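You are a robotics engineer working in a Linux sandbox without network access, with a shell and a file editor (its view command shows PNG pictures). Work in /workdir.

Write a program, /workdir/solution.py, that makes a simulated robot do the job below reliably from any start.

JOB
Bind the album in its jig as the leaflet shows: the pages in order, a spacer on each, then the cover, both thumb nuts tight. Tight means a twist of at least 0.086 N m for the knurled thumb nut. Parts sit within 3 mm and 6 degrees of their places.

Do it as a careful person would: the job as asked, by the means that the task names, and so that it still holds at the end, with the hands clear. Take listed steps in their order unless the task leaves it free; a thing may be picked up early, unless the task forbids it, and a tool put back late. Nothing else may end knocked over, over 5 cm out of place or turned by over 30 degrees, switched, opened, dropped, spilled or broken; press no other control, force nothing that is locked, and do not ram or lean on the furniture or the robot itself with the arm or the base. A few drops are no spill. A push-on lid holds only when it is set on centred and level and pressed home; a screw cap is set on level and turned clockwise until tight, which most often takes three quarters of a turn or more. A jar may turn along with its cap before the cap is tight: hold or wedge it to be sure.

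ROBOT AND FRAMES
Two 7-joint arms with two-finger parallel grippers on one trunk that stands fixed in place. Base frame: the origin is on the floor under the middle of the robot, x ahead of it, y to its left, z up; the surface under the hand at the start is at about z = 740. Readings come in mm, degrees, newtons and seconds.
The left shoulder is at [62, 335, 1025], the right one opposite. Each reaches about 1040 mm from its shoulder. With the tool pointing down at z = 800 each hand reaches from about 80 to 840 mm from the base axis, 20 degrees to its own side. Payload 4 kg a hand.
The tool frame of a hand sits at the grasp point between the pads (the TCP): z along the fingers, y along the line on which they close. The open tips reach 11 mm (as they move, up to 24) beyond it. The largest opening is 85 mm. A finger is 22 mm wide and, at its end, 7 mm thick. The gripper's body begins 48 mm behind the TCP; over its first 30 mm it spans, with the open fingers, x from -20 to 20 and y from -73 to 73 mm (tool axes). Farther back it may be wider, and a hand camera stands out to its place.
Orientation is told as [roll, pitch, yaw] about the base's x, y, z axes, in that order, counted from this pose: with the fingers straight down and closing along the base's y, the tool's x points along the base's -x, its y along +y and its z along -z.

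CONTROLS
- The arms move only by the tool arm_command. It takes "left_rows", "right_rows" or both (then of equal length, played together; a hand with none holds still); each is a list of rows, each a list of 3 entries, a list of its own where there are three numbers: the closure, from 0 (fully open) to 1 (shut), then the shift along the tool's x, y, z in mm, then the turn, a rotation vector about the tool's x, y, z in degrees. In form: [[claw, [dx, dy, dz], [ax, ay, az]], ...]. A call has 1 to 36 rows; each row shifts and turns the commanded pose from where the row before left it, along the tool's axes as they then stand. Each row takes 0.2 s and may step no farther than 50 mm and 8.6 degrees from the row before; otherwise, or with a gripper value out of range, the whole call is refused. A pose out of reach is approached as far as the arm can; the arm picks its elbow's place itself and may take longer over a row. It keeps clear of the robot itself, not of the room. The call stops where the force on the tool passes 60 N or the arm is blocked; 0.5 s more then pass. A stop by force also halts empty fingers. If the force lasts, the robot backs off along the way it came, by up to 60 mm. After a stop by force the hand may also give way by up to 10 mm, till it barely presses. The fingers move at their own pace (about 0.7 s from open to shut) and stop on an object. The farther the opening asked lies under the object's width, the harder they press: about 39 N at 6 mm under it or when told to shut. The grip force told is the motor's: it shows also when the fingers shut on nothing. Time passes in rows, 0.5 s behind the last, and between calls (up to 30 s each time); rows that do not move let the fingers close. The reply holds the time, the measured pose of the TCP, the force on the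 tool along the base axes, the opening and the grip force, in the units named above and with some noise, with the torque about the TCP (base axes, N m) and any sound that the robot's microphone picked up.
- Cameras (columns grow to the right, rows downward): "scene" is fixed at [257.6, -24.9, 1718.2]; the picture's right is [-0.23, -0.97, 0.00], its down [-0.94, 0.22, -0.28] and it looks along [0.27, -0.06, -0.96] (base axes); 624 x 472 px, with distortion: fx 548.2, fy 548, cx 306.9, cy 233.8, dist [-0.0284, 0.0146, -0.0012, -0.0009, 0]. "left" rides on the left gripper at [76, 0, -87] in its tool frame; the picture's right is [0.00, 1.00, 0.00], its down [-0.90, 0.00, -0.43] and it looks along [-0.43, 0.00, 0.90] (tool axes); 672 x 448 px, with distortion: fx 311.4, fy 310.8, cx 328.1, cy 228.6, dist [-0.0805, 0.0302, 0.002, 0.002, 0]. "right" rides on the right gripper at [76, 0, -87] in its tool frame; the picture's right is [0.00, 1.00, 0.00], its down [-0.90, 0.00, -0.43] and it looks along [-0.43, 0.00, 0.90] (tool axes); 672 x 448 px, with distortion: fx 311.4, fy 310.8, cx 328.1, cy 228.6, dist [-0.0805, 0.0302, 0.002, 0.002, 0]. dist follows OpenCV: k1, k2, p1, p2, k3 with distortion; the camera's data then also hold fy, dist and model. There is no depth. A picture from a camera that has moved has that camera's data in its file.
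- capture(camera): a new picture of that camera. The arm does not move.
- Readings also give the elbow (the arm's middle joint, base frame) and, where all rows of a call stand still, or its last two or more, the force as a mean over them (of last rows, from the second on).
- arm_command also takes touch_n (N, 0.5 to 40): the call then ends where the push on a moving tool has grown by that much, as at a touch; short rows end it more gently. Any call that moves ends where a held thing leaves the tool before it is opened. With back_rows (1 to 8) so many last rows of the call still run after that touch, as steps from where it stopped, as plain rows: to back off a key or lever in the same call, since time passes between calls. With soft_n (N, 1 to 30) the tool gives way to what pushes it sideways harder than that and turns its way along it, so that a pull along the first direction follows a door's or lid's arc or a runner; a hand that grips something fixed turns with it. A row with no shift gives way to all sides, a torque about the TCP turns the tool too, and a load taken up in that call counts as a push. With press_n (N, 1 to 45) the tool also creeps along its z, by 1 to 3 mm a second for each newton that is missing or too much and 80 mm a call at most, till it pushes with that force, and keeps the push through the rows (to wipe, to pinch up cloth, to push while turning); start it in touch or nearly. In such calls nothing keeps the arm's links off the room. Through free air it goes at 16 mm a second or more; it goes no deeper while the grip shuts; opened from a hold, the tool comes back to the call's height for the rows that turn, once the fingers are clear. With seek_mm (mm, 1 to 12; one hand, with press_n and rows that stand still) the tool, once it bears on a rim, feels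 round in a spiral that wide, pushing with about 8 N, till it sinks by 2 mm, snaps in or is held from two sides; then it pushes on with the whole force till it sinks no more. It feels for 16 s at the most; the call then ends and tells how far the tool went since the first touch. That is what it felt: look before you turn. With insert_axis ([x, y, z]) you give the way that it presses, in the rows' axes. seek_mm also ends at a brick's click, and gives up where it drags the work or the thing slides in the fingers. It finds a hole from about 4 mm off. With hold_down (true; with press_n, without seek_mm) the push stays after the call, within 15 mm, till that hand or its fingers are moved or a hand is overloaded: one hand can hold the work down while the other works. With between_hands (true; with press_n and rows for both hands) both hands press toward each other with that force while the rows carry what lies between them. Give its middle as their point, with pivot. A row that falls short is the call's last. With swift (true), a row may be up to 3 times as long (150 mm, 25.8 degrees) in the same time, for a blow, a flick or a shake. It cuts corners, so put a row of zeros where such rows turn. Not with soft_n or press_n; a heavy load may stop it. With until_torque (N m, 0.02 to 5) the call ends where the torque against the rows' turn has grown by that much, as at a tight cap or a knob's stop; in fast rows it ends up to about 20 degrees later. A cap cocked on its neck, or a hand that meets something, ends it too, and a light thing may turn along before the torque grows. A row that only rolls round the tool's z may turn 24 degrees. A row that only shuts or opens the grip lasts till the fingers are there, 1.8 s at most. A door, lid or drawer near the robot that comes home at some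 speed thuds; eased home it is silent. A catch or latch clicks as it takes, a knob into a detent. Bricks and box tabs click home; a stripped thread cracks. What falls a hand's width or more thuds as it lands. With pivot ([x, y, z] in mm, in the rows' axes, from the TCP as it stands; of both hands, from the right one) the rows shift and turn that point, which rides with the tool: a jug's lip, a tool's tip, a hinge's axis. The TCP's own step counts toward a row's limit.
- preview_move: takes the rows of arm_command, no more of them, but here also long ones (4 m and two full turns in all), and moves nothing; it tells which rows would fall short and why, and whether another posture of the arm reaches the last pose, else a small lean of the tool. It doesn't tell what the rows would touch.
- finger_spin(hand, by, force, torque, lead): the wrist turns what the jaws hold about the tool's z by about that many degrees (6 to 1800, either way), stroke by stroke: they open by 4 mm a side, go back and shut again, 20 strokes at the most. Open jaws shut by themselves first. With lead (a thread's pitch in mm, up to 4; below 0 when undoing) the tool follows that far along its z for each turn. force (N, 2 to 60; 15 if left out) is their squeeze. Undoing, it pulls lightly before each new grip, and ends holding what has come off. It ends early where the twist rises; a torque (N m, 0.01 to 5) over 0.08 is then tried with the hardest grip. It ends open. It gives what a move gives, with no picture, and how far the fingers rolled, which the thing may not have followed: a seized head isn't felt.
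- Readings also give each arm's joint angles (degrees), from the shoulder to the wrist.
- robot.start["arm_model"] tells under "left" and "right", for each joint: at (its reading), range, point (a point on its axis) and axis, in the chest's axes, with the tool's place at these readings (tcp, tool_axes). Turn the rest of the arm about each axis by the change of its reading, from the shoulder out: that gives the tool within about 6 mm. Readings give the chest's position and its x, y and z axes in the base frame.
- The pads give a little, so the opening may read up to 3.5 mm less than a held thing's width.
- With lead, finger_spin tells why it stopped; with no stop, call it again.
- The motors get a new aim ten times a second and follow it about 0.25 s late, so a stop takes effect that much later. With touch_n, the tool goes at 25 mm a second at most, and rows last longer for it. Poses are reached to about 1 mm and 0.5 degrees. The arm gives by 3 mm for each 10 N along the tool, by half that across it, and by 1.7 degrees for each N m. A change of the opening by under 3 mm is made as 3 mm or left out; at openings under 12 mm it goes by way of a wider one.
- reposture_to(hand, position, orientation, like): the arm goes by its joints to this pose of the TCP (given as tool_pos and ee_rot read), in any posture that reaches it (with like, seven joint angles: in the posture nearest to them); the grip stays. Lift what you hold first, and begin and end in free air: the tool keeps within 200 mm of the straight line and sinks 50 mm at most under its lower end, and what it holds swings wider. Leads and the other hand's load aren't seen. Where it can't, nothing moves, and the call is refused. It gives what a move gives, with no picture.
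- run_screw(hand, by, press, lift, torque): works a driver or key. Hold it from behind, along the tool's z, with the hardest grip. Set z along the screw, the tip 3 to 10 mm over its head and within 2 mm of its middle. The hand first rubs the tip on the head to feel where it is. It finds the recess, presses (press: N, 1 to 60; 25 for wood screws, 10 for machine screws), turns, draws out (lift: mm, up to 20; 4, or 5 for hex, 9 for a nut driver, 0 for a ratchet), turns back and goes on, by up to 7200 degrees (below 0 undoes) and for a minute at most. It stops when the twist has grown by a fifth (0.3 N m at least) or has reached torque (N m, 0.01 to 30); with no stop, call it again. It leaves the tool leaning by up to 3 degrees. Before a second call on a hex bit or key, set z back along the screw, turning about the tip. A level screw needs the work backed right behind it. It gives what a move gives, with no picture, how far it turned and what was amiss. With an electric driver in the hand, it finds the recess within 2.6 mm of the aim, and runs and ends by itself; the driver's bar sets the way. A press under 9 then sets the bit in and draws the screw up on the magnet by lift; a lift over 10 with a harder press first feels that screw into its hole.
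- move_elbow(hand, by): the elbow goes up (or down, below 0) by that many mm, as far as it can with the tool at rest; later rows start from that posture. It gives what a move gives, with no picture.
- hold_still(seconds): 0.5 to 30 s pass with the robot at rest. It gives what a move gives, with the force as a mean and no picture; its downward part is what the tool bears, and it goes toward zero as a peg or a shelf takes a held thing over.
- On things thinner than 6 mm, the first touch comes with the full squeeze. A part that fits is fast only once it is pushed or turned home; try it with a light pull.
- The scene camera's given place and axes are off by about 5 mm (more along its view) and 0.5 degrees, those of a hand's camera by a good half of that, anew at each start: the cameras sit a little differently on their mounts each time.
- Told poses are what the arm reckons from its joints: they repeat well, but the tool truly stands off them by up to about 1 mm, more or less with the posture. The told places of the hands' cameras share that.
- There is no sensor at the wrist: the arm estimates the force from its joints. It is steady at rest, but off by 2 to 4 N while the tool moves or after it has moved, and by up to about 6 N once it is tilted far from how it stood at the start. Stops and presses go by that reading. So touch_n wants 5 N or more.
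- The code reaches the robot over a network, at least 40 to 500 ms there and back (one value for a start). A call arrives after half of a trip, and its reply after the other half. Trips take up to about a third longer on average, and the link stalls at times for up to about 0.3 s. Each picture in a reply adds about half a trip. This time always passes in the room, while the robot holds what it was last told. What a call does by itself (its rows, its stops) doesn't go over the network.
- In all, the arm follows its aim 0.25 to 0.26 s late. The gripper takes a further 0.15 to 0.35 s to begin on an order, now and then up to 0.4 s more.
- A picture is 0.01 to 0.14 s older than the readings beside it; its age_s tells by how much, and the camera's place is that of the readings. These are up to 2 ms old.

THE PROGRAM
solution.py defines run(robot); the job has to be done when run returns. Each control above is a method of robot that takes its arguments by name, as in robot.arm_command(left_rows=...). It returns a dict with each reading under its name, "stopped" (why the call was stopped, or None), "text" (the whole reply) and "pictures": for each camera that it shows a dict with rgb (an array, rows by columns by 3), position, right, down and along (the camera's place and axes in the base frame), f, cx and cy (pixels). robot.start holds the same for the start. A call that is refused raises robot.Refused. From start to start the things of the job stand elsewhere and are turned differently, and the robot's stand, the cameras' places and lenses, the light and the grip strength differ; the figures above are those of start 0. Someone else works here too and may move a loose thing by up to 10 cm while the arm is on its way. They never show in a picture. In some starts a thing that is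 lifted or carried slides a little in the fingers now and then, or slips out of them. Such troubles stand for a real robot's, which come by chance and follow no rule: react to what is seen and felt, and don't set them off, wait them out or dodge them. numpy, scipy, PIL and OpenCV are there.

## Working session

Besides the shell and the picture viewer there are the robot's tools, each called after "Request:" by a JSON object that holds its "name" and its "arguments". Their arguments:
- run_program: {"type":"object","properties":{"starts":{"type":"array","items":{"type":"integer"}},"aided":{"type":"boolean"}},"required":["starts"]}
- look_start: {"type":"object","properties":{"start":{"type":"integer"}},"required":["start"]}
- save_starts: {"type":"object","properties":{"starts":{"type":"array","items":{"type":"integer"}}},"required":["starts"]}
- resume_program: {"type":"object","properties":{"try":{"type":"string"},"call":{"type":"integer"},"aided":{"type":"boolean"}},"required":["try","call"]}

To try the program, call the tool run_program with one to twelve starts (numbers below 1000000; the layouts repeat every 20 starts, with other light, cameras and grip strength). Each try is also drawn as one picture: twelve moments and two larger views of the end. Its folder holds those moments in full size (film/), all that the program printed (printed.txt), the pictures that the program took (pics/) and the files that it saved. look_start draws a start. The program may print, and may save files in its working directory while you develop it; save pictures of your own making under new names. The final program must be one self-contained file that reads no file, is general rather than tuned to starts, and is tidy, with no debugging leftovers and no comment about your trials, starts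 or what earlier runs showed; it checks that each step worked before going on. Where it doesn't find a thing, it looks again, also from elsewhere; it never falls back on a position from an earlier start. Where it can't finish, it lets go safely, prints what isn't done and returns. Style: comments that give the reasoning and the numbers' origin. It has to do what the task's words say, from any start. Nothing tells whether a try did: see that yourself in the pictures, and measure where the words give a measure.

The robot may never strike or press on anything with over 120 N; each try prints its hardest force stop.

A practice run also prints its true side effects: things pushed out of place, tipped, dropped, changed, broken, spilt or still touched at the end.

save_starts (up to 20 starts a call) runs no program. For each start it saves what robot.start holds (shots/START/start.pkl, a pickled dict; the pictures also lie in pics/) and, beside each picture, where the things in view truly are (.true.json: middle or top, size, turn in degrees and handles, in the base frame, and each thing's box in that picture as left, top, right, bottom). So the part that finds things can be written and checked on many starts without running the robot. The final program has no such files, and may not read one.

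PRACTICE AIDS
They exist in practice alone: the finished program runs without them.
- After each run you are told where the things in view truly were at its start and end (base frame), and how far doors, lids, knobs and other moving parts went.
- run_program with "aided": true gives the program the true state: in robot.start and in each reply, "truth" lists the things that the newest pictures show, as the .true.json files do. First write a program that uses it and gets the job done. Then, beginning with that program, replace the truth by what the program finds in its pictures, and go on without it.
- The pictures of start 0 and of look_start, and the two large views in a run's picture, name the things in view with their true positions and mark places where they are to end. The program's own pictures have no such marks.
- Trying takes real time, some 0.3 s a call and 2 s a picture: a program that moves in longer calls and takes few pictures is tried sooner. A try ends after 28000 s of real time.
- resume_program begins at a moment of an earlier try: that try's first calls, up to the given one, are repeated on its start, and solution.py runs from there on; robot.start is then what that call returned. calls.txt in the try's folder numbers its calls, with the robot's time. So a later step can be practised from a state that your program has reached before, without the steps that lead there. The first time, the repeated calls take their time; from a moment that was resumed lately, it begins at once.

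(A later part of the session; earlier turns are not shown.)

```bash
cd /workdir; cat src/a_see.py
```

```text
"""Bind the album: pages, spacers and cover onto the two posts, then both thumb nuts.

Everything is found with the hand cameras: first roughly, by colour in a picture
flattened onto the table, then exactly, by fitting the thing's edges. Lengths are
in mm and angles in degrees; a pose is a 4 x 4 matrix in the base frame.
"""
from collections import namedtuple
from contextlib import suppress
from itertools import product

import cv2
import numpy as np
from scipy.spatial.transform import Rotation


# ---------------------------------------------------------------- geometry

inverse = np.linalg.inv


def shift(x=0.0, y=0.0, z=0.0):
    pose = np.eye(4)
    pose[:3, 3] = x, y, z
    return pose


def turn(x=0.0, y=0.0, z=0.0):
    """The pose that turns by this rotation vector."""
    pose = np.eye(4)
    pose[:3, :3] = Rotation.from_rotvec([x, y, z], degrees=True).as_matrix()
    return pose


def nudge(step):
    """The pose of three shifts and three turns."""
    return shift(*step[:3]) @ turn(*step[3:])


def step_between(a, b):
    """The three shifts and three turns that lead from one pose to the other."""
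    step = inverse(a) @ b
    return np.r_[place(step), Rotation.from_matrix(step[:3, :3]).as_rotvec(degrees=True)]


def carry(pose, points):
    return np.asarray(points, float) @ pose[:3, :3].T + pose[:3, 3]


def place(pose):
    return pose[:3, 3]


def heading(pose):
    return np.degrees(np.arctan2(pose[1, 0], pose[0, 0]))


def tilt(pose):
    return np.degrees(np.arccos(np.clip(pose[2, 2], -1, 1)))


def level(position, yaw=0.0):
    return shift(*position) @ turn(z=yaw)


def unit(vectors):
    return vectors / np.maximum(np.linalg.norm(vectors, axis=-1, keepdims=True), 1e-9)


def half_turn(angle):
    """The same direction, counted from -180 to 180."""
    return (angle + 180) % 360 - 180


def apart(a, b):
    """Distance of two poses on the table's plane."""
    return np.linalg.norm(a[:2, 3] - b[:2, 3])


# ---------------------------------------------------------------- the things

# Colours are log ratios to the grey-blue mat, which cancels exposure and colour
# cast: (red - green, blue - green, green) as measured in pictures of many lights,
# then the spread of each. Brass mirrors its surroundings, hence its wide spread.
MATERIALS = {
    "mat": ((0.0, 0.0, 0.0), (0.04, 0.04, 0.15)),
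    "plate": ((0.02, -0.02, -0.45), (0.04, 0.04, 0.15)),
    "pink": ((0.40, 0.0, 0.2), (0.06, 0.05, 0.15)),
    "green": ((-0.13, -0.21, 0.52), (0.04, 0.05, 0.15)),
    "yellow": ((0.15, -0.68, 0.5), (0.05, 0.1, 0.12)),
    "teal": ((-0.55, -0.01, -0.24), (0.12, 0.06, 0.15)),
    "brown": ((0.37, -0.38, -0.27), (0.06, 0.05, 0.2)),
    "cream": ((0.11, -0.2, 0.5), (0.04, 0.07, 0.15)),
    "wood": ((0.21, -0.3, 0.25), (0.05, 0.05, 0.15)),
    "brass": ((0.26, -0.85, -0.2), (0.07, 0.2, 0.35)),
}


class Outline:
    """Points on the edges of something flat, with what lies inside of each.

    An edge weighs by the root of its length, so that two long edges alone (a rail)
    do not pass for a strip with ends and holes.
    """

    SPACING = 2.0

    def __init__(self):
        self.rows = []

    def line(self, a, b, z, wall, material):
        """An edge from a to b with the material on its left and a wall under it."""
        a, b = np.array(a, float), np.array(b, float)
        count = max(2, int(np.linalg.norm(b - a) / self.SPACING))
        du, dv = unit(b - a)
        for s in (np.arange(count) + 0.5) / count:
            self.rows.append(([*(a + s * (b - a)), z], [dv, -du, 0], wall, material, count ** -0.5))

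    def hole(self, u, wall, material):
        count = 20
        for a in np.arange(count) * 2 * np.pi / count:
            c, s = np.cos(a), np.sin(a)
            self.rows.append(([u + HOLE_RADIUS * c, HOLE_RADIUS * s, 0], [-c, -s, 0], wall, material, count ** -0.5))

    def edges(self, eye):
        """Points, tangents, outward normals, doubt (mm), materials and weights, as seen from eye.

        Where the wall under an edge shows, either of its rims may be the one that
        stands out, so the middle is taken and the wall's width counts as doubt.
        """
        points, normals, wall, materials, weights = (np.array(column) for column in zip(*self.rows))
        facing = np.maximum((unit(eye - points) * normals).sum(1), 0)
        points[:, 2] -= wall / 2 * (facing > 0)
        return points, np.cross([0, 0, 1], normals), normals, wall * facing / 2, materials, weights


def cylinder_edges(eye, u, radius, bottom, top):
    """The silhouette of an upright brass cylinder, in the form of Outline.edges."""
    toward = eye[:2] - [u, 0]
    bearing = np.arctan2(toward[1], toward[0])
    graze = np.arccos(min(1.0, radius / np.linalg.norm(toward)))
    rows = []
    for a in np.linspace(-np.pi, np.pi, max(16, int(5 * radius)), endpoint=False):
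        normal = np.array([np.cos(bearing + a), np.sin(bearing + a), 0])
        # Near side: the rim farther from the eye's height bounds the picture.
        for z, outward in ((top, 1), (bottom, -1)):
            if (abs(a) < graze) != (outward * (eye[2] - z) > 0):
                rows.append(([u, 0, z] + radius * normal, np.cross([0, 0, 1], normal),
                             normal + [0, 0, outward]))
    if graze > 0.3:
        for a in (bearing - graze, bearing + graze):
            normal = np.array([np.cos(a), np.sin(a), 0])
            for z in np.arange(bottom + 1, top, 2.0):
                rows.append(([u, 0, z] + radius * normal, [0, 0, 1], normal))
    points, tangents, normals = (np.array(column, float) for column in zip(*rows))
    return (points, tangents, normals, *(np.full(len(rows), value) for value in (0.1, "brass", len(rows) ** -0.5)))


def join_edges(*sets):
    return tuple(np.concatenate(column) for column in zip(*sets))


# Measured on close pictures and by touch. A part's frame lies on its top face,
# midway between its holes; u (x) runs along the spine and v (y) points off it.
POST_U = 36.0
HOLE_RADIUS = 3.0
POST_RADIUS = 2.4
POST_HEIGHT = 26.0      # over the back cover
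BACK_OVER_MAT = 12.0
RAIL_OVER_MAT = 10.0
PHOTO_HEIGHT = 3.0
PHOTO_V = (-42.0, -12.0)
NUT_RADIUS = 9.0
NUT_HEIGHT = 12.0


class Part:
    """A page, a spacer or the cover: a flat piece with two holes."""

    def __init__(self, name, material, thickness, half=58.0, low=-46.0, tab=None, band=None):
        self.name, self.thickness = name, thickness
        self.half, self.low, self.high, self.tab = half, low, 8.0, tab
        self.symmetric = low == -self.high
        self.has_photo = tab is not None
        spine = band or material
        self.outline = outline = Outline()
        r = 3.0   # the corners are rounded
        high = self.high

        def edge(a, b, inside):
            outline.line(a, b, 0, thickness, inside)

        edge((half - r, high), (r - half, high), spine)
        for u in (-POST_U, POST_U):
            outline.hole(u, thickness, spine)
        ends = [(low + r, -10, material), (-8, high - r, band)] if band else [(low + r, high - r, material)]
        for v0, v1, inside in ends:
            edge((half, v0), (half, v1), inside)
            edge((-half, v1), (-half, v0), inside)
        # Patches (material, u0, u1, v0, v1) make the template of the rough search.
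        if self.has_photo:
            edge((r - half, low), (tab - 14, low), material)
            edge((tab + 14, low), (half - r, low), material)
            edge((tab - 10, low - 8), (tab + 10, low - 8), material)
            self.patches = [(material, -half, half, -11, high), (material, tab - 13, tab + 13, low - 8, low),
                            (material, -half, -44, low, high), (material, 44, half, low, high)]
        else:
            edge((r - half, low), (half - r, low), material)
            self.patches = [(spine, -half, half, -8, high)]
        if band:
            self.patches += [(material, -half, -34, low, -9), (material, 34, half, low, -9)]
        self.box = (-half, half, low - 8 * self.has_photo, high)
        self.corners = [(u, v, -thickness) for u in (-half, half) for v in (low, high)]
        self.middle = np.array([0, (low + high) / 2, 0])

    def edges(self, eye):
        return self.outline.edges(eye)

    def span(self, u):
        """From where to where in v the fingers meet the part when they stand at u."""
        on_tab = self.has_photo and abs(u - self.tab) < 24
        return self.low - 8 * on_tab, self.high


class Jig:
    """The plate with its corner brackets, and the back cover with the posts."""

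    name = "jig"
    symmetric = False
    middle = np.array([0, -19.0, 0])
    box = (-75, 75, -78, 40)
    patches = [("cream", -56, 56, -44, 6), ("plate", -75, 75, 17, 40), ("plate", -75, 75, -78, -55)]

    def __init__(self):
        self.outline = outline = Outline()
        for su in (-1, 1):
            for sv in (-1, 1):
                def edge(a, b, z, wall, material):
                    ends = [(su * u, sv * v - 19) for u, v in (a, b)]
                    outline.line(*ends[::su * sv], z, wall, material)
                edge((75.8, 0), (75.8, 58), -3.5, 9, "plate")
                edge((74, 59.7), (0, 59.7), -3.5, 9, "plate")
                edge((65.5, 9), (65.5, 33), -0.5, 3, "wood")
                edge((64, 34.5), (40, 34.5), -0.5, 3, "wood")
                edge((58, 0), (58, 6), 0, 3, "cream")
                edge((36, 27), (0, 27), 0, 3, "cream")

    def edges(self, eye):
        return join_edges(self.outline.edges(eye),
                          *(cylinder_edges(eye, u, POST_RADIUS, 0, POST_HEIGHT - 1.5) for u in (-POST_U, POST_U)))


class Nut:
    """A thumb nut; its frame lies in its middle, z along its axis."""

    name = "nut"
    symmetric = True
    box = (-9, 9, -9, 9)
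    patches = [("brass", -7, 7, -7, 7)]


JIG, NUT = Jig(), Nut()
PINK = Part("pink page", "pink", 2.0, tab=36.0)
GREEN = Part("green page", "green", 2.0, tab=0.0)
YELLOW = Part("yellow page", "yellow", 2.0, tab=-36.0)
SPACER = Part("spacer", "brown", 3.0, half=56.0, low=-8.0)
COVER = Part("cover", "teal", 3.0, band="brown")
LEAFLET_ORDER = (PINK, SPACER, GREEN, SPACER, YELLOW, SPACER, COVER)


# ---------------------------------------------------------------- seeing

def fingertip(opening):
    """How far the tips reach beyond the TCP: they swing on 57 mm links, 11 to 24.3 mm."""
    return np.sqrt(57.15 ** 2 - (opening / 2 - 5.6) ** 2) - 32.85


def log_colour(rgb):
    """(red - green, blue - green, green) in logs; the 8 tames the grain of dark pixels."""
    r, g, b = np.moveaxis(np.log(np.asarray(rgb, np.float32) + 8), -1, 0)
    return np.stack([r - g, b - g, g], -1)


Match = namedtuple("Match", "points pixels across doubt weights due")
Blob = namedtuple("Blob", "middle length width heading")


def plane(middle, half, cell):
    """Points on a level grid that reaches half cells either way."""
    steps = np.arange(-half, half + 1) * cell
    return np.stack(np.meshgrid(steps, steps, [0.0], indexing="ij"), -1)[:, :, 0] + middle


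def camera_pose(picture):
    pose = shift(*picture["position"])
    axes = np.array([picture["right"], picture["down"], picture["along"]], float).T
    pose[:3, :3] = Rotation.from_matrix(axes).as_matrix()
    return pose


class View:
    """One picture of a hand camera. mount is that camera's error on its hand, shared by its views."""

    def __init__(self, picture, camera_in_tool, opening, mount):
        self.rgb = cv2.GaussianBlur(picture["rgb"].astype(np.float32), (0, 0), 0.7)
        self.focal = np.array([picture["f"], picture.get("fy", picture["f"])])
        self.centre = np.array([picture["cx"], picture["cy"]])
        self.distortion = np.array(picture.get("dist", np.zeros(5)), float)
        self.told, self.mount = camera_pose(picture), mount
        self.tool = self.told @ inverse(camera_in_tool)
        self.free = self.past_fingers(opening)
        self.colours = log_colour(self.rgb)
        self.mat = self.mat_colour()
        self.likeness = self.material_maps()

    def camera(self, mount=None):
        return self.told @ nudge(self.mount if mount is None else mount)

    def project(self, points, mount=None):
        q = carry(inverse(self.camera(mount)), points)
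        depth = np.maximum(q[..., 2], 1.0)
        x, y = q[..., 0] / depth, q[..., 1] / depth
        k1, k2, p1, p2, k3 = self.distortion
        r2 = np.minimum(x * x + y * y, 3.0)   # the lens model holds inside the picture only
        gain = 1 + r2 * (k1 + r2 * (k2 + r2 * k3))
        return np.stack([x * gain + 2 * p1 * x * y + p2 * (r2 + 2 * x * x),
                         y * gain + p1 * (r2 + 2 * y * y) + 2 * p2 * x * y], -1) * self.focal + self.centre

    @staticmethod
    def sample(image, pixels):
        pixels = np.clip(pixels, -9, 9999).astype(np.float32)
        return cv2.remap(image, pixels[..., 0], pixels[..., 1], cv2.INTER_LINEAR)

    def past_fingers(self, opening):
        """1 where the picture shows the room, 0 where it shows the gripper."""
        free = np.ones(self.rgb.shape[:2], np.float32)
        inner, tip = opening / 2, fingertip(opening)
        pad = [(x, inner + y, z) for x in (-11.5, 11.5) for y, z in
               ((0, tip), (8.5, tip), (0, tip - 38), (15, tip - 38))]
        links = [(x, y, z) for x in (-20, 20) for y, z in
                 ((inner + 2, tip - 40), (inner + 28, tip - 40), (5, -62), (75, -62))]
        for side in (-1, 1):
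            for solid in (pad, links):
                corners = self.project(carry(self.tool, np.array(solid) * [1, side, 1]))
                cv2.fillConvexPoly(free, cv2.convexHull(corners.astype(np.int32)), 0)
        return cv2.erode(free, np.ones((5, 5), np.uint8), borderValue=0)

    def mat_colour(self):
        """The mat is the commonest hue among the bluer pixels of middling brightness."""
        colours = self.colours[::3, ::3][self.free[::3, ::3] > 0]
        colours = colours[colours[:, 2] > np.percentile(colours[:, 2], 90) - 0.7]
        warmth = colours[:, 0] - colours[:, 1]
        colours = colours[warmth < np.percentile(warmth, 90) - 0.2] if np.ptp(np.percentile(warmth, [10, 90])) > 0.25 else colours
        bins = np.arange(-0.5, 0.5, 0.02)
        counts = cv2.GaussianBlur(np.histogram2d(colours[:, 0], colours[:, 1], [bins, bins])[0], (0, 0), 1)
        hue = bins[list(np.unravel_index(counts.argmax(), counts.shape))] + 0.01
        return np.median(colours[np.abs(colours[:, :2] - hue).max(1) < 0.04], 0)

    def material_maps(self):
        """For each material and pixel, 0 to 1: near its colour, and no nearer to another's.

        Each colour is tried in shade and in light, where a channel may run into white.
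        """
        misfit = {}
        for material, (ratio, spread) in MATERIALS.items():
            red, blue, green = self.mat + ratio
            tries = []
            for light, white in ((-0.25, 255), (-0.1, 255), (0.05, 255), (0.05, 235)):
                rgb = np.exp(green + light + np.array([red, 0, blue])) - 8
                off = (self.colours - log_colour(np.clip(rgb, 0, white))) / np.float32(spread)
                tries.append(np.einsum("ijk,ijk->ij", off, off))
            misfit[material] = np.min(tries, 0)
        least = np.min(list(misfit.values()), 0)
        return {material: np.exp(-m / 18 - (m - least) / 4) * self.free for material, m in misfit.items()}

    def search(self, shape, around, radius):
        """Rough poses of a shape at the height of around, as (score, pose), the best first.

        The score is the share of the shape that has its colours, less the share of
        a ring round it that has them too.
        """
        cell = 2.0 if radius < 150 or shape is NUT else 3.0
        u0, u1, v0, v1 = shape.box
        mid = np.array([(u0 + u1) / 2, (v0 + v1) / 2, 0])
        half = int((np.hypot(u1 - u0, v1 - v0) / 2 + 10) / cell)
        grid = plane(around, int(radius / cell) + half, cell)
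        pixels = self.project(grid)
        maps = {m: self.sample(self.likeness[m], pixels) for m in {patch[0] for patch in shape.patches}}
        local = plane(0, half, cell)
        best, best_yaw = np.full(grid.shape[:2], -1.0, np.float32), np.zeros(grid.shape[:2])
        yaws = [0] if shape is NUT else range(-90, 90, 6) if shape.symmetric or shape is JIG else range(-180, 180, 6)
        for yaw in yaws:
            u, v, _ = np.moveaxis(carry(turn(z=-yaw), local) + mid, -1, 0)

            def within(a0, a1, b0, b1, margin=0):
                return (u >= a0 - margin) & (u <= a1 + margin) & (v >= b0 - margin) & (v <= b1 + margin)

            ring = within(*shape.box, 9) & ~within(*shape.box, 4)
            score = 0
            for material, image in maps.items():
                inside = np.any([within(*patch[1:]) for patch in shape.patches if patch[0] == material], 0)
                template = inside / inside.sum() - (material != "plate") * ring / ring.sum()
                score = score + cv2.filter2D(image, -1, template.astype(np.float32), borderType=cv2.BORDER_CONSTANT) / len(maps)
            best_yaw[score > best] = yaw
            best = np.maximum(best, score)
        best[np.linalg.norm(grid - around, axis=-1) > radius] = -1
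        found = []
        while best.max() > 0.25 and len(found) < 8:
            at = np.unravel_index(best.argmax(), best.shape)
            pose = level(grid[at], best_yaw[at]) @ shift(*-mid)
            found.append((best[at], pose))
            u, v, _ = np.moveaxis(carry(inverse(pose), grid) - mid, -1, 0)
            best[(np.abs(u) < (u1 - u0) * 0.8) & (np.abs(v) < (v1 - v0) * 0.8)] = -1
        return found

    def brass_blob(self, near):
        """The brass beside a point, flattened onto that point's height, or None.

        Brass lacks more blue than wood or card do even in shade (0.8 and up, against
        0.4). Where it mirrors a lamp it is white; other gaps are closed by taking the hull.
        """
        cell, half = 0.4, 80
        grid = plane(near, half, cell)
        pixels = self.project(grid)
        _, blue, light = np.moveaxis(self.sample(self.colours, pixels) - self.mat, -1, 0)
        glint = (light > 0.4) & (self.sample(self.rgb, pixels)[..., 1] > 225)
        brass = ((blue < -0.57) | glint) & (self.sample(self.free, pixels) > 0.99)
        brass = cv2.morphologyEx(brass.astype(np.uint8), cv2.MORPH_OPEN, np.ones((3, 3), np.uint8))
        brass = cv2.morphologyEx(brass, cv2.MORPH_CLOSE, np.ones((9, 9), np.uint8))
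        blobs = []
        for contour in cv2.findContours(brass.T.copy(), cv2.RETR_EXTERNAL, cv2.CHAIN_APPROX_SIMPLE)[0]:
            m = cv2.moments(cv2.convexHull(contour))
            if m["m00"] * cell ** 2 > 80:   # a post shows less, a nut twice that and more
                spread, axes = np.linalg.eigh(np.array([[m["mu20"], m["mu11"]], [m["mu11"], m["mu02"]]]) / m["m00"])
                width, length = 4 * cell * np.sqrt(spread)   # of the ellipse with these moments
                middle = grid[0, 0] + np.array([m["m10"], m["m01"], 0]) * cell / m["m00"]
                blobs.append(Blob(middle, length, width, np.degrees(np.arctan2(axes[1, 1], axes[0, 1]))))
        return min(blobs, key=lambda blob: np.linalg.norm(blob.middle - near), default=None)

    def match(self, shape, pose, reach):
        """Look across each of the shape's edges, reach mm either way, for where its material ends.

        Gives the model points, the edge pixels found, their normals, their doubt in
        pixels, their weights, and the weight that a perfect match would have.
        """
        eye = place(inverse(pose) @ self.camera())
        points, tangents, normals, doubt, materials, weights = shape.edges(eye)
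        pixels, ahead, outside = (self.project(carry(pose, p)) for p in (points, points + tangents, points + normals))
        across = unit(ahead - pixels) @ [[0, 1], [-1, 0]]
        across *= np.sign((across * (outside - pixels)).sum(1))[:, None]
        scale = self.focal[0] / np.linalg.norm(eye)   # pixels a mm
        span = max(2.0, reach * scale)
        offsets = np.arange(-np.ceil(span) - 3, np.ceil(span) + 3.1, 0.5)
        line = pixels[:, None] + offsets[None, :, None] * across[:, None]
        like = np.zeros(line.shape[:2], np.float32)
        for material in set(materials):
            like[materials == material] = self.sample(self.likeness[material], line[materials == material])
        rgb, free = self.sample(self.rgb, line), self.sample(self.free, line)
        contrast = np.linalg.norm(rgb[:, 8:-4] - rgb[:, 4:-8], axis=-1)
        inner, outer = np.maximum(like[:, :-12], like[:, 2:-10]), like[:, 12:]
        offsets = offsets[6:-6]
        score = (np.sqrt(contrast) * inner * (1 - 0.7 * outer) * (free[:, 4:-8] * free[:, 8:-4] > 0.99)
                 * np.exp(-0.5 * (offsets / span) ** 2))
        # The colours choose the edge; the steepest spot beside it gives its place.
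        near = np.abs(offsets - offsets[score.argmax(1)][:, None]) <= 1.5
        peak = (contrast * near).argmax(1)
        weight = np.maximum(contrast - 0.6 * contrast[np.arange(len(peak)), peak][:, None], 0)
        weight *= np.abs(offsets - offsets[peak][:, None]) <= 2
        offset = (weight * offsets).sum(1) / np.maximum(weight.sum(1), 1e-6)
        seen = free[:, free.shape[1] // 2] > 0.99
        good = seen & (score.max(1) > 0.7)
        # At least half of the outline has to be in view for a full mark.
        return Match(points[good], (pixels + offset[:, None] * across)[good], across[good],
                     np.hypot(0.35, doubt[good] * scale), weights[good], max(weights[seen].sum(), weights.sum() / 2))


ANYHOW = (20, 20, 20, 15, 15, 15)       # how far a fit may leave its guess: mm and degrees
UPRIGHT = (20, 20, 20, 0.01, 0.01, 15)
FLAT = (20, 20, 0.01, 0.01, 0.01, 15)
FIXED = (0.001,) * 6
MOUNT_ERROR = np.array([3, 3, 3, 0.4, 0.4, 0.4])   # as the robot's description gives it


def fit(views, shape, guess, slack=ANYHOW, reaches=(6, 4, 2, 1, 1), calibrate=False):
    """The pose that lays the shape's edges on the pictures', and the share of them that agree.

    With calibrate, the camera's error on its mount is solved for as well, and kept.
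    """
    mount = views[0].mount
    # All points of a picture share the error of the arm's told pose, some twenty
    # times what their number suggests; the mount's prior is raised to match.
    prior = np.r_[slack, MOUNT_ERROR / 20] if calibrate else np.array(slack, float)
    x = np.r_[np.zeros(6), mount] if calibrate else np.zeros(6)

    def posed(x):
        return guess @ shift(*shape.middle) @ nudge(x[:6]) @ shift(*-shape.middle)

    def misses(x):
        return np.concatenate([
            ((view.project(carry(posed(x), m.points), x[6:] if calibrate else None) - m.pixels) * m.across).sum(1) / m.doubt
            for view, m in zip(views, matches)])

    for reach in reaches:
        matches = [view.match(shape, posed(x), reach) for view in views]
        if sum(len(m.points) for m in matches) < 12:
            return guess, 0.0
        for _ in range(4):
            miss = misses(x)
            slope = np.stack([(misses(x + 0.01 * e) - miss) / 0.01 for e in np.eye(len(x))], 1)
            weight = 1 / (1 + (miss / (1.5 * reach)) ** 2) ** 2
            x = x - np.linalg.solve(slope.T @ (slope * weight[:, None]) + np.diag(prior ** -2.0),
                                    slope.T @ (weight * miss) + x / prior ** 2)
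        if calibrate:
            mount[:] = x[6:]
    agreed = np.concatenate([m.weights for m in matches])[np.abs(misses(x)) < 2.5]
    return posed(x), agreed.sum() / sum(m.due for m in matches)


def fit_nut(above, aside, near):
    """The pose of a nut from a picture straight above it and one from beside that, or None."""
    for _ in range(2):
        blobs = above.brass_blob(near), aside.brass_blob(near)
        if None in blobs:
            return None
        # The two rays through the blobs' middles cross in the nut's.
        rays = [place(view.camera()) - blob.middle for view, blob in zip((above, aside), blobs)]
        slopes = [ray / ray[2] for ray in rays]
        closing = slopes[0] - slopes[1]
        near = blobs[0].middle + slopes[0] * (closing @ (blobs[1].middle - blobs[0].middle)) / (closing @ closing)
    blob = blobs[0]
    if not (14 < blob.length < 24 and blob.width > 9):
        return None
    # From above, a standing nut is round; a lying one is 18 by 12 and has its axis the short way.
    if blob.length > 1.22 * blob.width:
        return level(near, blob.heading + 90) @ turn(y=90)
    # On its cap, it shows the dark hole in its foot.
    top = plane(near + [0, 0, NUT_HEIGHT / 2], 14, 0.5)
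    radius = np.linalg.norm(top - top[14, 14], axis=-1)
    light = np.mean([view.sample(view.colours, view.project(top))[..., 2] for view in (above, aside)], 0)
    on_cap = np.median(light[radius < 2]) < np.median(light[(radius > 4) & (radius < 6.5)]) - 0.25
    return shift(*near) @ turn(x=180 * on_cap)
```

```bash
cd /workdir; cat src/b_move.py
```

```text
# ---------------------------------------------------------------- moving

class Setback(Exception):
    """A step has failed; another look and another try may cure it."""


DOWN = turn(x=180)          # fingers down and closing along y, the camera on the far side
WRIST_BEHIND_TCP = 309.0    # from the arm's model, as is the shoulder's place
WRIST_REACH = (255, 705)    # from the shoulder; the arm makes 243 folded and 733 stretched
FINGER_HALF_WIDTH = 11.0
WIDE = 85.0
TOUCH = 6.0                 # N: just over the drift of the force estimate
POSTURE = [0, 20, 0, 90, 0, 70, 0]   # elbow up, and the wrist's roll in the middle of its range
STILL = [np.zeros(6)] * 2   # rows in which the lagging arm comes to rest


def pointing(yaw=0.0, lean=0.0):
    """The tool's attitude. A lean tips the fingers toward the camera's side and draws the wrist back."""
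    return turn(z=yaw) @ DOWN @ turn(y=lean)


def raised(pose, by):
    return shift(z=by) @ pose


def at_height(pose, z):
    return raised(pose, z - pose[2, 3])


def tip_height(tool, opening):
    """The height of the fingers' lowest corner."""
    return min(carry(tool, [(sx * FINGER_HALF_WIDTH, sy * (opening / 2 + 3), fingertip(opening))
                            for sx in (-1, 1) for sy in (-1, 1)])[:, 2])


def tool_yaw(tool):
    return np.degrees(np.arctan2(tool[0, 1], -tool[1, 1]))


class Hand:
    def __init__(self, robot, name, readings):
        self.robot, self.name, self.readings = robot, name, readings
        self.side = 1 if name == "left" else -1
        self.shoulder = np.array([62, 335 * self.side, 1025])
        self.park = shift(330, 480 * self.side, 1050) @ DOWN
        self.camera_in_tool = inverse(self.pose) @ camera_pose(readings["pictures"][name])
        self.mount = np.zeros(6)
        self.calibrated = False
        self.asked = WIDE       # the opening last ordered
        self.load = None        # the pose, in the tool's frame, of what should be in the fingers
        self.load_width = 0.0
        self.astray = True      # the arm's posture is unknown, or has just failed to give a pose

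    def reading(self, key):
        return self.readings[f"{self.name}_{key}"]

    def note(self, reply):
        self.readings.update(reply)
        return reply["stopped"]

    @property
    def pose(self):
        pose = shift(*self.reading("tool_pos"))
        # The robot counts its angles from the pose with the camera on the near side.
        pose[:3, :3] = Rotation.from_euler("xyz", self.reading("ee_rot"), degrees=True).as_matrix() @ np.diag([-1, 1, -1])
        return pose

    @property
    def holding(self):
        """The pads give by up to 3.5 mm; fingers that have closed on air stand narrower and report no force."""
        return (self.load is not None and self.reading("grip_force") > 8
                and abs(self.reading("width") - self.load_width) < 3.5)

    def wrist(self, pose):
        """Where the wrist is, from the shoulder, with the tool at this pose."""
        return carry(pose, [0, 0, -WRIST_BEHIND_TCP]) - self.shoulder

    def reaches(self, *poses):
        return all(WRIST_REACH[0] < np.linalg.norm(self.wrist(pose)) < WRIST_REACH[1] for pose in poses)

    def camera_at(self, eye, attitude):
        """The tool's pose, in this attitude, that has the camera at eye."""
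        return shift(*(eye - place(attitude @ self.camera_in_tool))) @ attitude

    def look(self):
        picture = self.robot.capture(camera=self.name)["pictures"][self.name]
        return View(picture, self.camera_in_tool, self.reading("width"), self.mount)

    def play(self, steps, **options):
        """Run rows, each a shift and a turn in the tool's axes; tells why they stopped, if they did."""
        closure = float(np.clip(1 - self.asked / WIDE, 0, 1))
        rows = [[closure, [float(v) for v in step[:3]], [float(v) for v in step[3:]]] for step in steps]
        stopped = None
        while rows and not stopped:
            stopped = self.note(self.robot.arm_command(**{f"{self.name}_rows": rows[:36]}, **options))
            del rows[:36]
        if self.load is not None and not self.holding:
            raise Setback("the fingers do not hold it")
        return stopped

    def path(self, goals, stride):
        """Poses a row apart on straight lines. The yaw goes the way round that keeps the last joint in range."""
        poses = [self.pose]
        roll = -self.side * self.reading("joint angles")[6]   # counted so that it grows with the yaw
        for goal in goals:
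            here = poses[-1]
            yaw = tool_yaw(here)
            swing = half_turn(roll + tool_yaw(goal) - yaw) - roll
            roll += swing
            start, end = (turn(z=-tool_yaw(pose)) @ shift(*-place(pose)) @ pose for pose in (here, goal))
            tipping, way = step_between(start, end)[3:], place(goal) - place(here)
            count = int(max(np.linalg.norm(way) / stride, (abs(swing) + np.linalg.norm(tipping)) / 8.4)) + 1
            poses += [level(place(here) + s * way, yaw + s * swing) @ start @ turn(*s * tipping)
                      for s in np.arange(1, count + 1) / count]
        return poses

    def steps_through(self, goals, stride):
        """Rows along the path; where that is too near the shoulder for the folded arm, over the top."""
        poses = self.path(goals, stride)
        wrists = np.array([self.wrist(pose) for pose in poses])
        room = (WRIST_REACH[0] - 5) ** 2 - (wrists[:, :2] ** 2).sum(1)
        lift = np.max((np.sqrt(np.abs(room)) - wrists[:, 2]) * (room > wrists[:, 2] ** 2))
        if lift > 10:
            poses = self.path([*(raised(pose, lift) for pose in (self.pose, *goals)), goals[-1]], stride)
        return [step_between(a, b) for a, b in zip(poses, poses[1:])]

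    def miss(self, goal):
        """How far the tool is from a pose; a degree counts as a millimetre."""
        return np.linalg.norm(step_between(self.pose, goal).reshape(2, 3), axis=1).max()

    def move(self, *goals, stride=45.0, opening=None, within=2.0):
        """Go through free air. A move lands within about 1 mm, a long one worse; a poor landing is made again."""
        if opening is not None:
            self.asked = opening
        for _ in range(4):
            stopped = self.play(self.steps_through(goals, stride) + STILL)
            goals = goals[-1:]
            if stopped or self.miss(goals[0]) < within:
                break
        if stopped or self.miss(goals[0]) > 2.0:
            self.astray = True
            raise Setback(f"the {self.name} arm did not get there ({stopped or 'out of reach'})")

    def feel(self, goal, force=TOUCH):
        """Creep toward a pose; true if something was touched on the way."""
        return self.play(self.steps_through([goal], 2.0), touch_n=force) is not None

    def open(self, opening):
        self.asked, self.load = min(opening, WIDE), None
        self.play(STILL)

    def grip(self, pose, width, squeeze=8.0):
        """Close on the thing at this pose; 6 mm under its width gives the full force."""
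        self.asked, self.load, self.load_width = width - squeeze, inverse(self.pose) @ pose, width
        self.play(np.zeros((3, 6)))

    def take_posture(self):
        """Swing round by the joints, high up and well clear of the other arm and the leaflet."""
        spot = [400, 370 * self.side, 1050]
        self.play(self.steps_through([raised(self.pose, 40), shift(*(spot - place(self.pose))) @ self.pose], 45.0))
        self.note(self.robot.reposture_to(hand=self.name, position=spot, orientation=[0, 0, 180], like=POSTURE))
        self.astray = False
```

```bash
cd /workdir; sed -n 1,380p src/c_job.py
```

```text
# ---------------------------------------------------------------- the job

TABLE_Z = 740.0             # roughly; the jig's height is then felt
MAT_THICKNESS = 8.0
MAT_U, MAT_V = (-205, 125), (-419, 381)   # the mat's extent in the jig's frame
LEANS = (0, 12, 20, 28)
GRIP_UNDER = 4.0            # how far the tips go below a part that lies free
EXACT = 0.45                # mm: a landing good enough for the posts
# The tips of the posts guide a hole from about 1.4 mm off; after a miss, spots that far away are tried.
AIMS = ((0, 0), (0, 0), (1.2, 0), (-1.2, 0), (0, 1.2), (0, -1.2))
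NUT_WIDTH = 2 * NUT_RADIUS
NUT_ENTRY = 3.0             # a nut sinks this far onto the post before its thread takes
THREAD_PITCH = 0.8          # M5
STROKE_YAW, STROKE = 150.0, 240.0   # the right wrist rolls freely from 150 down to -90 degrees
TIPPING_YAW = 90.0          # the right wrist then leans out to its own side
TIGHT = 0.17                # N m: twice what is asked, as the wrist's estimate is coarse
TRIES = 12


def on_its_side(nut):
    return 45 < tilt(nut) < 135


class Job:
    def __init__(self, robot):
        self.robot = robot
        readings = dict(robot.start)
        self.left, self.right = Hand(robot, "left", readings), Hand(robot, "right", readings)
        self.jig = None         # on the back cover's top, midway between the posts
        self.stacked = []
        self.fastened = []      # the u of each post whose nut is tight
        self.overviews = []     # the pictures of the last survey
        self.sightings = {}     # for each shape, the rough poses that they show
        self.last_seen = None   # where the thing now in work is believed to be
        self.failed_grips = []

    # ---- heights and places

    @property
    def mat_z(self):
        return self.jig[2, 3] - BACK_OVER_MAT

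    @property
    def post_top(self):
        return self.jig[2, 3] + POST_HEIGHT

    @property
    def stack_top(self):
        return self.jig[2, 3] + sum(part.thickness for part in self.stacked)

    def in_jig(self, pose):
        return place(inverse(self.jig) @ pose)

    def floor_under(self, point):
        u, v, _ = carry(inverse(self.jig), point)
        return self.mat_z - MAT_THICKNESS * (not (MAT_U[0] < u < MAT_U[1] and MAT_V[0] < v < MAT_V[1]))

    def post(self, u):
        return level(carry(self.jig, (u, 0, POST_HEIGHT)))

    def can_take(self, hand, *tools):
        """In reach, and with the camera well short of the leaflet, which rises some 200 mm behind the posts."""
        return hand.reaches(*tools) and all(self.in_jig(tool @ hand.camera_in_tool)[0] < 150 for tool in tools)

    def bring(self, hand, goal, opening=WIDE):
        """Take an empty hand to a pose over the work, the other one out of its way."""
        other = self.left if hand is self.right else self.right
        if apart(other.pose, other.park) > 30:
            other.move(raised(other.pose, 40), other.park)
        if not hand.calibrated and self.right.calibrated:
            self.calibrate_left()
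        hand.move(goal, opening=opening)

    def rise(self, hand):
        """Straight up, till the fingers clear the posts and any nut on them."""
        lack = self.post_top + NUT_HEIGHT + 8 - tip_height(hand.pose, 0)
        if lack > 0:
            hand.move(raised(hand.pose, lack), stride=15)

    def overlook(self, hand, target, height, leans=(15, 25, 35, 45)):
        """A picture from this far above, the target in the middle of what the fingers leave free."""
        for lean in leans:
            back = height * np.tan(np.radians(lean - 11))   # that middle is 11 degrees off the tool's z
            goal = hand.camera_at(np.array(target) + [-back, 0, height], pointing(lean=lean))
            if hand.reaches(goal):
                break
        self.bring(hand, goal)
        return hand.look()

    def feel_height(self, spot, highest, lowest, force=TOUCH):
        """Come down on a spot with the right hand's shut fingers, and give the height at which they touch."""
        hand, opening = self.right, 0.0
        attitude = shift(*spot[:2]) @ pointing(heading(self.jig)) @ shift(z=-fingertip(opening))
        self.bring(hand, raised(attitude, max(highest + 6, self.post_top + NUT_HEIGHT + 8)), opening)
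        hand.move(raised(attitude, highest + 6), stride=15)
        touched = hand.feel(raised(attitude, lowest - 4), force)
        height = tip_height(hand.pose, opening)
        self.rise(hand)
        if not touched:
            raise Setback("nothing was felt where something should be")
        return height

    # ---- the jig and the cameras

    def find_jig(self):
        """Find the posts, and with them how the right camera sits on its hand."""
        hand = self.right
        height = TABLE_Z + MAT_THICKNESS + BACK_OVER_MAT
        for x, y in ((560, -130), (450, 50), (620, -330), (620, 0), (420, -330)):
            hand.mount[:] = 0
            view = self.overlook(hand, (x, y, height), 460, leans=(20, 35))
            for score, guess in view.search(JIG, np.array([x, y, height]), 280)[:2]:
                if score > 0.45 and self.measure_jig(guess):
                    return True
        raise Setback("the jig was not found")

    def measure_jig(self, guess):
        hand, views = self.right, []
        # Seen from three sides, an error of the camera's place circles round the true spot.
        for yaw in (0, -90, 90):
            self.bring(hand, guess @ shift(0, -10, 72) @ pointing(yaw))
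            views.append(hand.look())
            if len(views) == 1:
                near, share = fit(views, JIG, guess, UPRIGHT, reaches=(10, 6, 4, 2, 1))
                if share < 0.4:
                    return False
                guess = at_height(near, guess[2, 3])
        pose, share = fit(views, JIG, guess, FLAT, calibrate=True)
        if share < 0.6:
            return False
        # No turn about the vertical shows the camera's error in height; a touch does.
        self.jig = pose
        felt = self.feel_height(carry(pose, JIG.middle), pose[2, 3] + 5, pose[2, 3] - 10)
        self.jig, _ = fit(views, JIG, at_height(pose, felt), FLAT, calibrate=True)
        hand.calibrated = True
        return True

    def calibrate_left(self):
        """The jig's place is known by now, so a look at it tells how the left camera sits."""
        hand = self.left
        views = []
        for height, sideways in ((60, 0), (100, 50)):
            goals = [self.jig @ shift(0, sideways - 10, height) @ pointing(lean=lean) for lean in (*LEANS, 36)]
            hand.move(next((goal for goal in goals if hand.reaches(goal)), goals[-1]), opening=WIDE)
            views.append(hand.look())
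        _, share = fit(views, JIG, self.jig, FIXED, reaches=(10, 6, 4, 2, 1, 1), calibrate=True)
        if share < 0.45:
            hand.mount[:] = 0
            raise Setback("the left camera does not see the jig where it is")
        hand.calibrated = True

    # ---- finding loose things

    def sight(self, view, shape, around, radius):
        """Rough poses of a shape, less what only looks like it: the cover's brown band, the floor."""
        covers = [pose for score, pose in view.search(COVER, around, radius + 25) if score > 0.5] if shape is SPACER else []
        return [(score, pose) for score, pose in view.search(shape, around, radius)
                if score > 0.35 and all(apart(pose, cover) > 12 for cover in covers)
                and MAT_U[0] - 30 < self.in_jig(pose)[0] < MAT_U[1] + 80 and abs(self.in_jig(pose)[1]) < 600]

    def survey(self, variant):
        """Note the rough places of all loose things, from above each half of the mat."""
        wanted = [*dict.fromkeys(LEAFLET_ORDER[len(self.stacked):]), NUT]
        found = {shape: [] for shape in wanted}
        u, height = ((-50, 370), (-10, 300), (-110, 330))[variant % 3]
        self.overviews = []
        for v in (-210, 170):
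            target = carry(self.jig, (u, v, 0))
            self.overviews.append(self.overlook(self.right, target, height))
            for shape in wanted:
                found[shape] += self.sight(self.overviews[-1], shape, target - [0, 0, 6 * (shape is NUT)], 330)
        for shape, sightings in found.items():
            best = max([score for score, _ in sightings], default=0)
            # Of the convincing ones, what lies nearest to the jig comes first: it may be in the way.
            sightings.sort(key=lambda s: apart(s[1], self.jig) if s[0] > 0.75 * best and shape is SPACER else 1e4 - s[0])
            self.sightings[shape] = []
            for _, pose in sightings:
                if all(apart(pose, other) > 15 for other in self.sightings[shape]):
                    self.sightings[shape].append(pose)

    def locate(self, shape):
        """The exact pose of one such thing, and the picture that shows it; a hand is left above it."""
        inspect = self.inspect_nut if shape is NUT else self.inspect_part
        for variant in range(4):
            while self.last_seen is not None or self.sightings.get(shape):
                guess = self.sightings[shape].pop(0) if self.last_seen is None else self.last_seen
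                self.last_seen = None
                # It may have been moved or have bounced: go on till it lies right under the camera.
                for _ in range(3):
                    found = inspect(shape, guess)
                    if found is None:
                        break
                    if apart(found[0], guess) < 12:
                        self.last_seen = found[0]
                        return found
                    guess = found[0]
            if variant < 3:
                self.survey(variant)
        raise Setback(f"no {shape.name} was found")

    # ---- pages, spacers and cover

    def grip_pose(self, part, lean, u=0.0, by_photo=False):
        """The tool's pose in the part's frame, and the width between the fingers."""
        low, high = PHOTO_V if by_photo else part.span(u)
        depth = 2.0 if by_photo else part.thickness + GRIP_UNDER
        corner = FINGER_HALF_WIDTH * np.sin(np.radians(lean))
        # A leaning finger holds with its lower corner, so that is brought toward the middle.
        tips = shift(u + lean / 7, (low + high) / 2, corner - depth) @ pointing(lean=lean)
        return tips @ shift(z=-fingertip(high - low)), high - low

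    def choose_hand(self, part, pose):
        """The hand and the least lean with which both the part and the posts are in reach."""
        # On a bare top, upright fingertips ride up over a 2 mm edge; a corner of theirs does not.
        on_rails = tilt(pose) < 4 and abs(pose[2, 3] - part.thickness - self.mat_z - RAIL_OVER_MAT) < 4
        least = 0 if on_rails and not self.failed_grips else 12
        for hand, leans in ((self.right, LEANS[:3]), (self.left, LEANS), (self.right, LEANS[3:])):
            for lean in leans:
                grip, _ = self.grip_pose(part, lean)
                if lean >= least and self.can_take(hand, raised(pose @ grip, 55), raised(self.jig @ grip, 55)):
                    return hand, lean
        raise Setback(f"the {part.name} lies out of reach")

    def fit_part(self, view, part, guess):
        """A part that has fallen may lie at any height and aslant, so poor fits are begun again."""
        slack = (20, 20, 20, 3, 15, 15) if part.symmetric else ANYHOW   # a narrow strip hardly shows its roll
        eye = place(view.camera())
        middle = carry(guess, part.middle)
        best = guess, 0.0
        for roll, pitch in ((0, 0), (0, 12), (0, -12)) + ((22, 0), (-22, 0)) * (not part.symmetric):
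            for z in (middle[2], self.mat_z + 3, self.post_top - 8):
                centre = eye + (middle - eye) * (z - eye[2]) / (middle[2] - eye[2])
                start = level(centre, heading(guess)) @ turn(roll, pitch) @ shift(*-part.middle)
                pose, share = fit([view], part, start, slack, reaches=(7, 5, 3, 2, 1, 1))
                # Something narrower, like a rail, fits only where it would reach into the mat.
                if share > best[1] and all(corner[2] > self.floor_under(corner) - 6 for corner in carry(pose, part.corners)):
                    best = pose, share
                if best[1] > (0.85 if apart(best[0], self.jig) > 3 else 0.65):   # the posts hide some of the holes
                    return best
        return best

    def inspect_part(self, part, guess):
        guess = level(place(guess), heading(guess))
        hand, lean = self.choose_hand(part, guess)
        over = guess @ self.grip_pose(part, lean)[0]
        self.bring(hand, at_height(over, max(over[2, 3] + 55, self.post_top + 45)))
        view = hand.look()
        sightings = self.sight(view, part, carry(guess, part.middle), 125)
        for _, rough in sorted(sightings, key=lambda s: apart(s[1], guess) / 300 - s[0])[:3]:
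            pose, share = self.fit_part(view, part, rough)
            if share > 0.6:
                return pose, view
        return None

    def clutter(self, view, tool, opening, floor=("mat", "plate")):
        """The share of the fingers' landing places that is not bare floor."""
        spots = [(x, side * (opening / 2 + y), fingertip(opening))
                 for x in range(-12, 13, 2) for y in (-2, 1, 4, 7) for side in (-1, 1)]
        pixels = view.project(carry(tool, spots))[None]
        return 1 - np.minimum(2 * sum(view.sample(view.likeness[m], pixels) for m in floor), 1).mean()

    def close_in(self, hand, goal, pose, width, top):
        """Lower the open fingers round the thing at pose, whose top is at this height, and grip it."""
        opening = width + 10
        hand.move(at_height(goal, hand.pose[2, 3]), opening=opening)
        hand.move(raised(goal, top + 4 - tip_height(goal, opening)), stride=15)
        if hand.feel(goal):
            if tip_height(hand.pose, opening) > top + 1.5:
                raise Setback("a finger came down on something")
            # The tips rest on what the thing lies on; a light push keeps them down as they close.
            hand.play([np.r_[hand.pose[:3, :3].T @ [0, 0, -1.2], 0, 0, 0]])
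        hand.grip(pose, width)

    def pick_part(self, part, pose, view):
        """Grip the part where the fingers have most room, and lift it; gives the hand."""
        hand, lean = self.choose_hand(part, pose)
        if tilt(pose) < 3:
            pose = level(place(pose), heading(pose))
        costs = {(0, True): 0.3} if part.has_photo else {}
        for u in (0, -8, 8, -16, 16, -24, 24):
            grip, width = self.grip_pose(part, lean, u)
            astride_tab = part.has_photo and 4 < abs(u - part.tab) < 28
            costs[u, False] = self.clutter(view, pose @ grip, width + 10) + abs(u) / 80 + astride_tab
        choice = min(costs, key=lambda c: costs[c] + 0.6 * self.failed_grips.count(c))
        grip, width = self.grip_pose(part, lean, *choice)
        self.failed_grips.append(choice)
        top = carry(pose, (choice[0], part.middle[1], PHOTO_HEIGHT * choice[1]))[2]
        self.close_in(hand, pose @ grip, pose, width, top)
        self.failed_grips.pop()
        hand.load[1, 3] = inverse(grip)[1, 3]   # the fingers have centred the part between them
        lowest = min(tip_height(hand.pose, width), *carry(pose, part.corners)[:, 2])
        hand.move(raised(hand.pose, max(self.post_top + 6 - lowest, 5)), stride=12)
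        return hand

    def see_in_hand(self, hand, part):
        """Note the part's pose in the hand as it is now: it may have slid."""
        view = hand.look()
        guess = view.tool @ hand.load
        slack = (20, 20, 20, 1, 15, 15) if part.symmetric else ANYHOW
        pose, share = fit([view], part, guess, slack)
        for step in ((8, 0, 0, 0, 0, 0), (-8, 0, 0, 0, 0, 0), (0, 0, 0, 0, 10, 0), (0, 0, 0, 0, -10, 0)):
            if share < 0.8:
                again = fit([view], part, guess @ nudge(step), slack, reaches=(10, 6, 4, 2, 1, 1))
                pose, share = max((pose, share), again, key=lambda f: f[1])
        if share < 0.55:
            raise Setback(f"the {part.name} is not seen in the hand")
        hand.load = inverse(view.tool) @ pose

    def thread_on_posts(self, hand, part):
        """Lower the held part over both posts and let it go there."""
        width = hand.load_width

        def tool_for(underside, aim):
            return at_height(self.jig @ shift(*aim), underside + part.thickness) @ inverse(hand.load)

        self.see_in_hand(hand, part)
        for aim in AIMS:
            hang = max(-tip_height(tool_for(0, aim), width), 0)   # of the fingertips below the part
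            hand.move(tool_for(self.post_top + hang + 4, aim), stride=35)
            self.see_in_hand(hand, part)
            hand.move(tool_for(self.post_top + 3, aim), within=EXACT)
            # The fingertips stop short of the stack and its photo; the part slides down the rest.
            floor = self.stack_top + (PHOTO_HEIGHT if part is SPACER else 0)
            hand.feel(tool_for(floor + 1 + hang, aim))
            if (hand.pose @ hand.load)[2, 3] - part.thickness < self.post_top - 3:
                hand.open(width + 8)
                self.last_seen = at_height(self.jig, self.stack_top + part.thickness)
                self.rise(hand)
                return
            hand.move(raised(hand.pose, 8), stride=10)
        raise Setback(f"the {part.name} does not go over the posts")

    def is_home(self, part, pose):
        """Are both holes seen round the posts, and is the part felt to lie on the stack?"""
        holes = carry(inverse(self.jig) @ pose, [(-POST_U, 0, 0), (POST_U, 0, 0)])
        if np.abs(holes[:, :2] - [(-POST_U, 0), (POST_U, 0)]).max() > 3:
            return False
        seat = self.stack_top + part.thickness
        # A picture tells the height to some 3 mm only. A firmer second touch frees a part that has jammed.
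        return any(self.feel_height(place(self.jig), max(seat, pose[2, 3]), seat, force) < seat + 1.5
                   for force in (TOUCH, 2 * TOUCH))

    def stack(self, part):
        """One go at getting the part onto the posts; true once it is found lying there."""
        pose, view = self.locate(part)
        if self.is_home(part, pose):
            self.stacked.append(part)
            return True
        self.thread_on_posts(self.pick_part(part, pose, view), part)
        return False

    # ---- nuts

    def inspect_nut(self, _, guess):
        """Two pictures: one from straight above for the nut's outline, one from beside that for its height."""
        hand = self.right
        eye = place(at_height(guess, self.post_top + 150))
        pairs = [(hand.camera_at(eye, pointing(yaw, lean)), shift(y=step))
                 for yaw, lean in ((0, 11), (90, 11), (-90, 11), (0, 30)) for step in (70, -70)]
        goal, step = next((pair for pair in pairs if hand.reaches(pair[0], pair[0] @ pair[1])), pairs[-1])
        self.bring(hand, goal)
        above = hand.look()
        hand.move(goal @ step)
        aside = hand.look()
        sightings = [pose for _, pose in self.sight(above, NUT, place(guess), 125)]
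        # The guess itself comes first: a glint may hide a nut from the rough search.
        for rough in [guess, *sorted(sightings, key=lambda pose: apart(pose, guess))]:
            pose = fit_nut(above, aside, place(rough))
            if pose is not None and all(apart(pose, self.post(u)) > 10 for u in self.fastened):
                return pose, above
        return None

    def pick_nut(self, pose, view):
        """Grip a nut across its knurl where the fingers have most room, and lift it; gives the lean used."""
        hand = self.right
        leans, shifts, below = (0, 15, -15, 28), (0,), NUT_HEIGHT / 2
        if on_its_side(pose):
            yaw = TIPPING_YAW + half_turn(2 * (heading(pose @ turn(y=-90)) - TIPPING_YAW)) / 2
```

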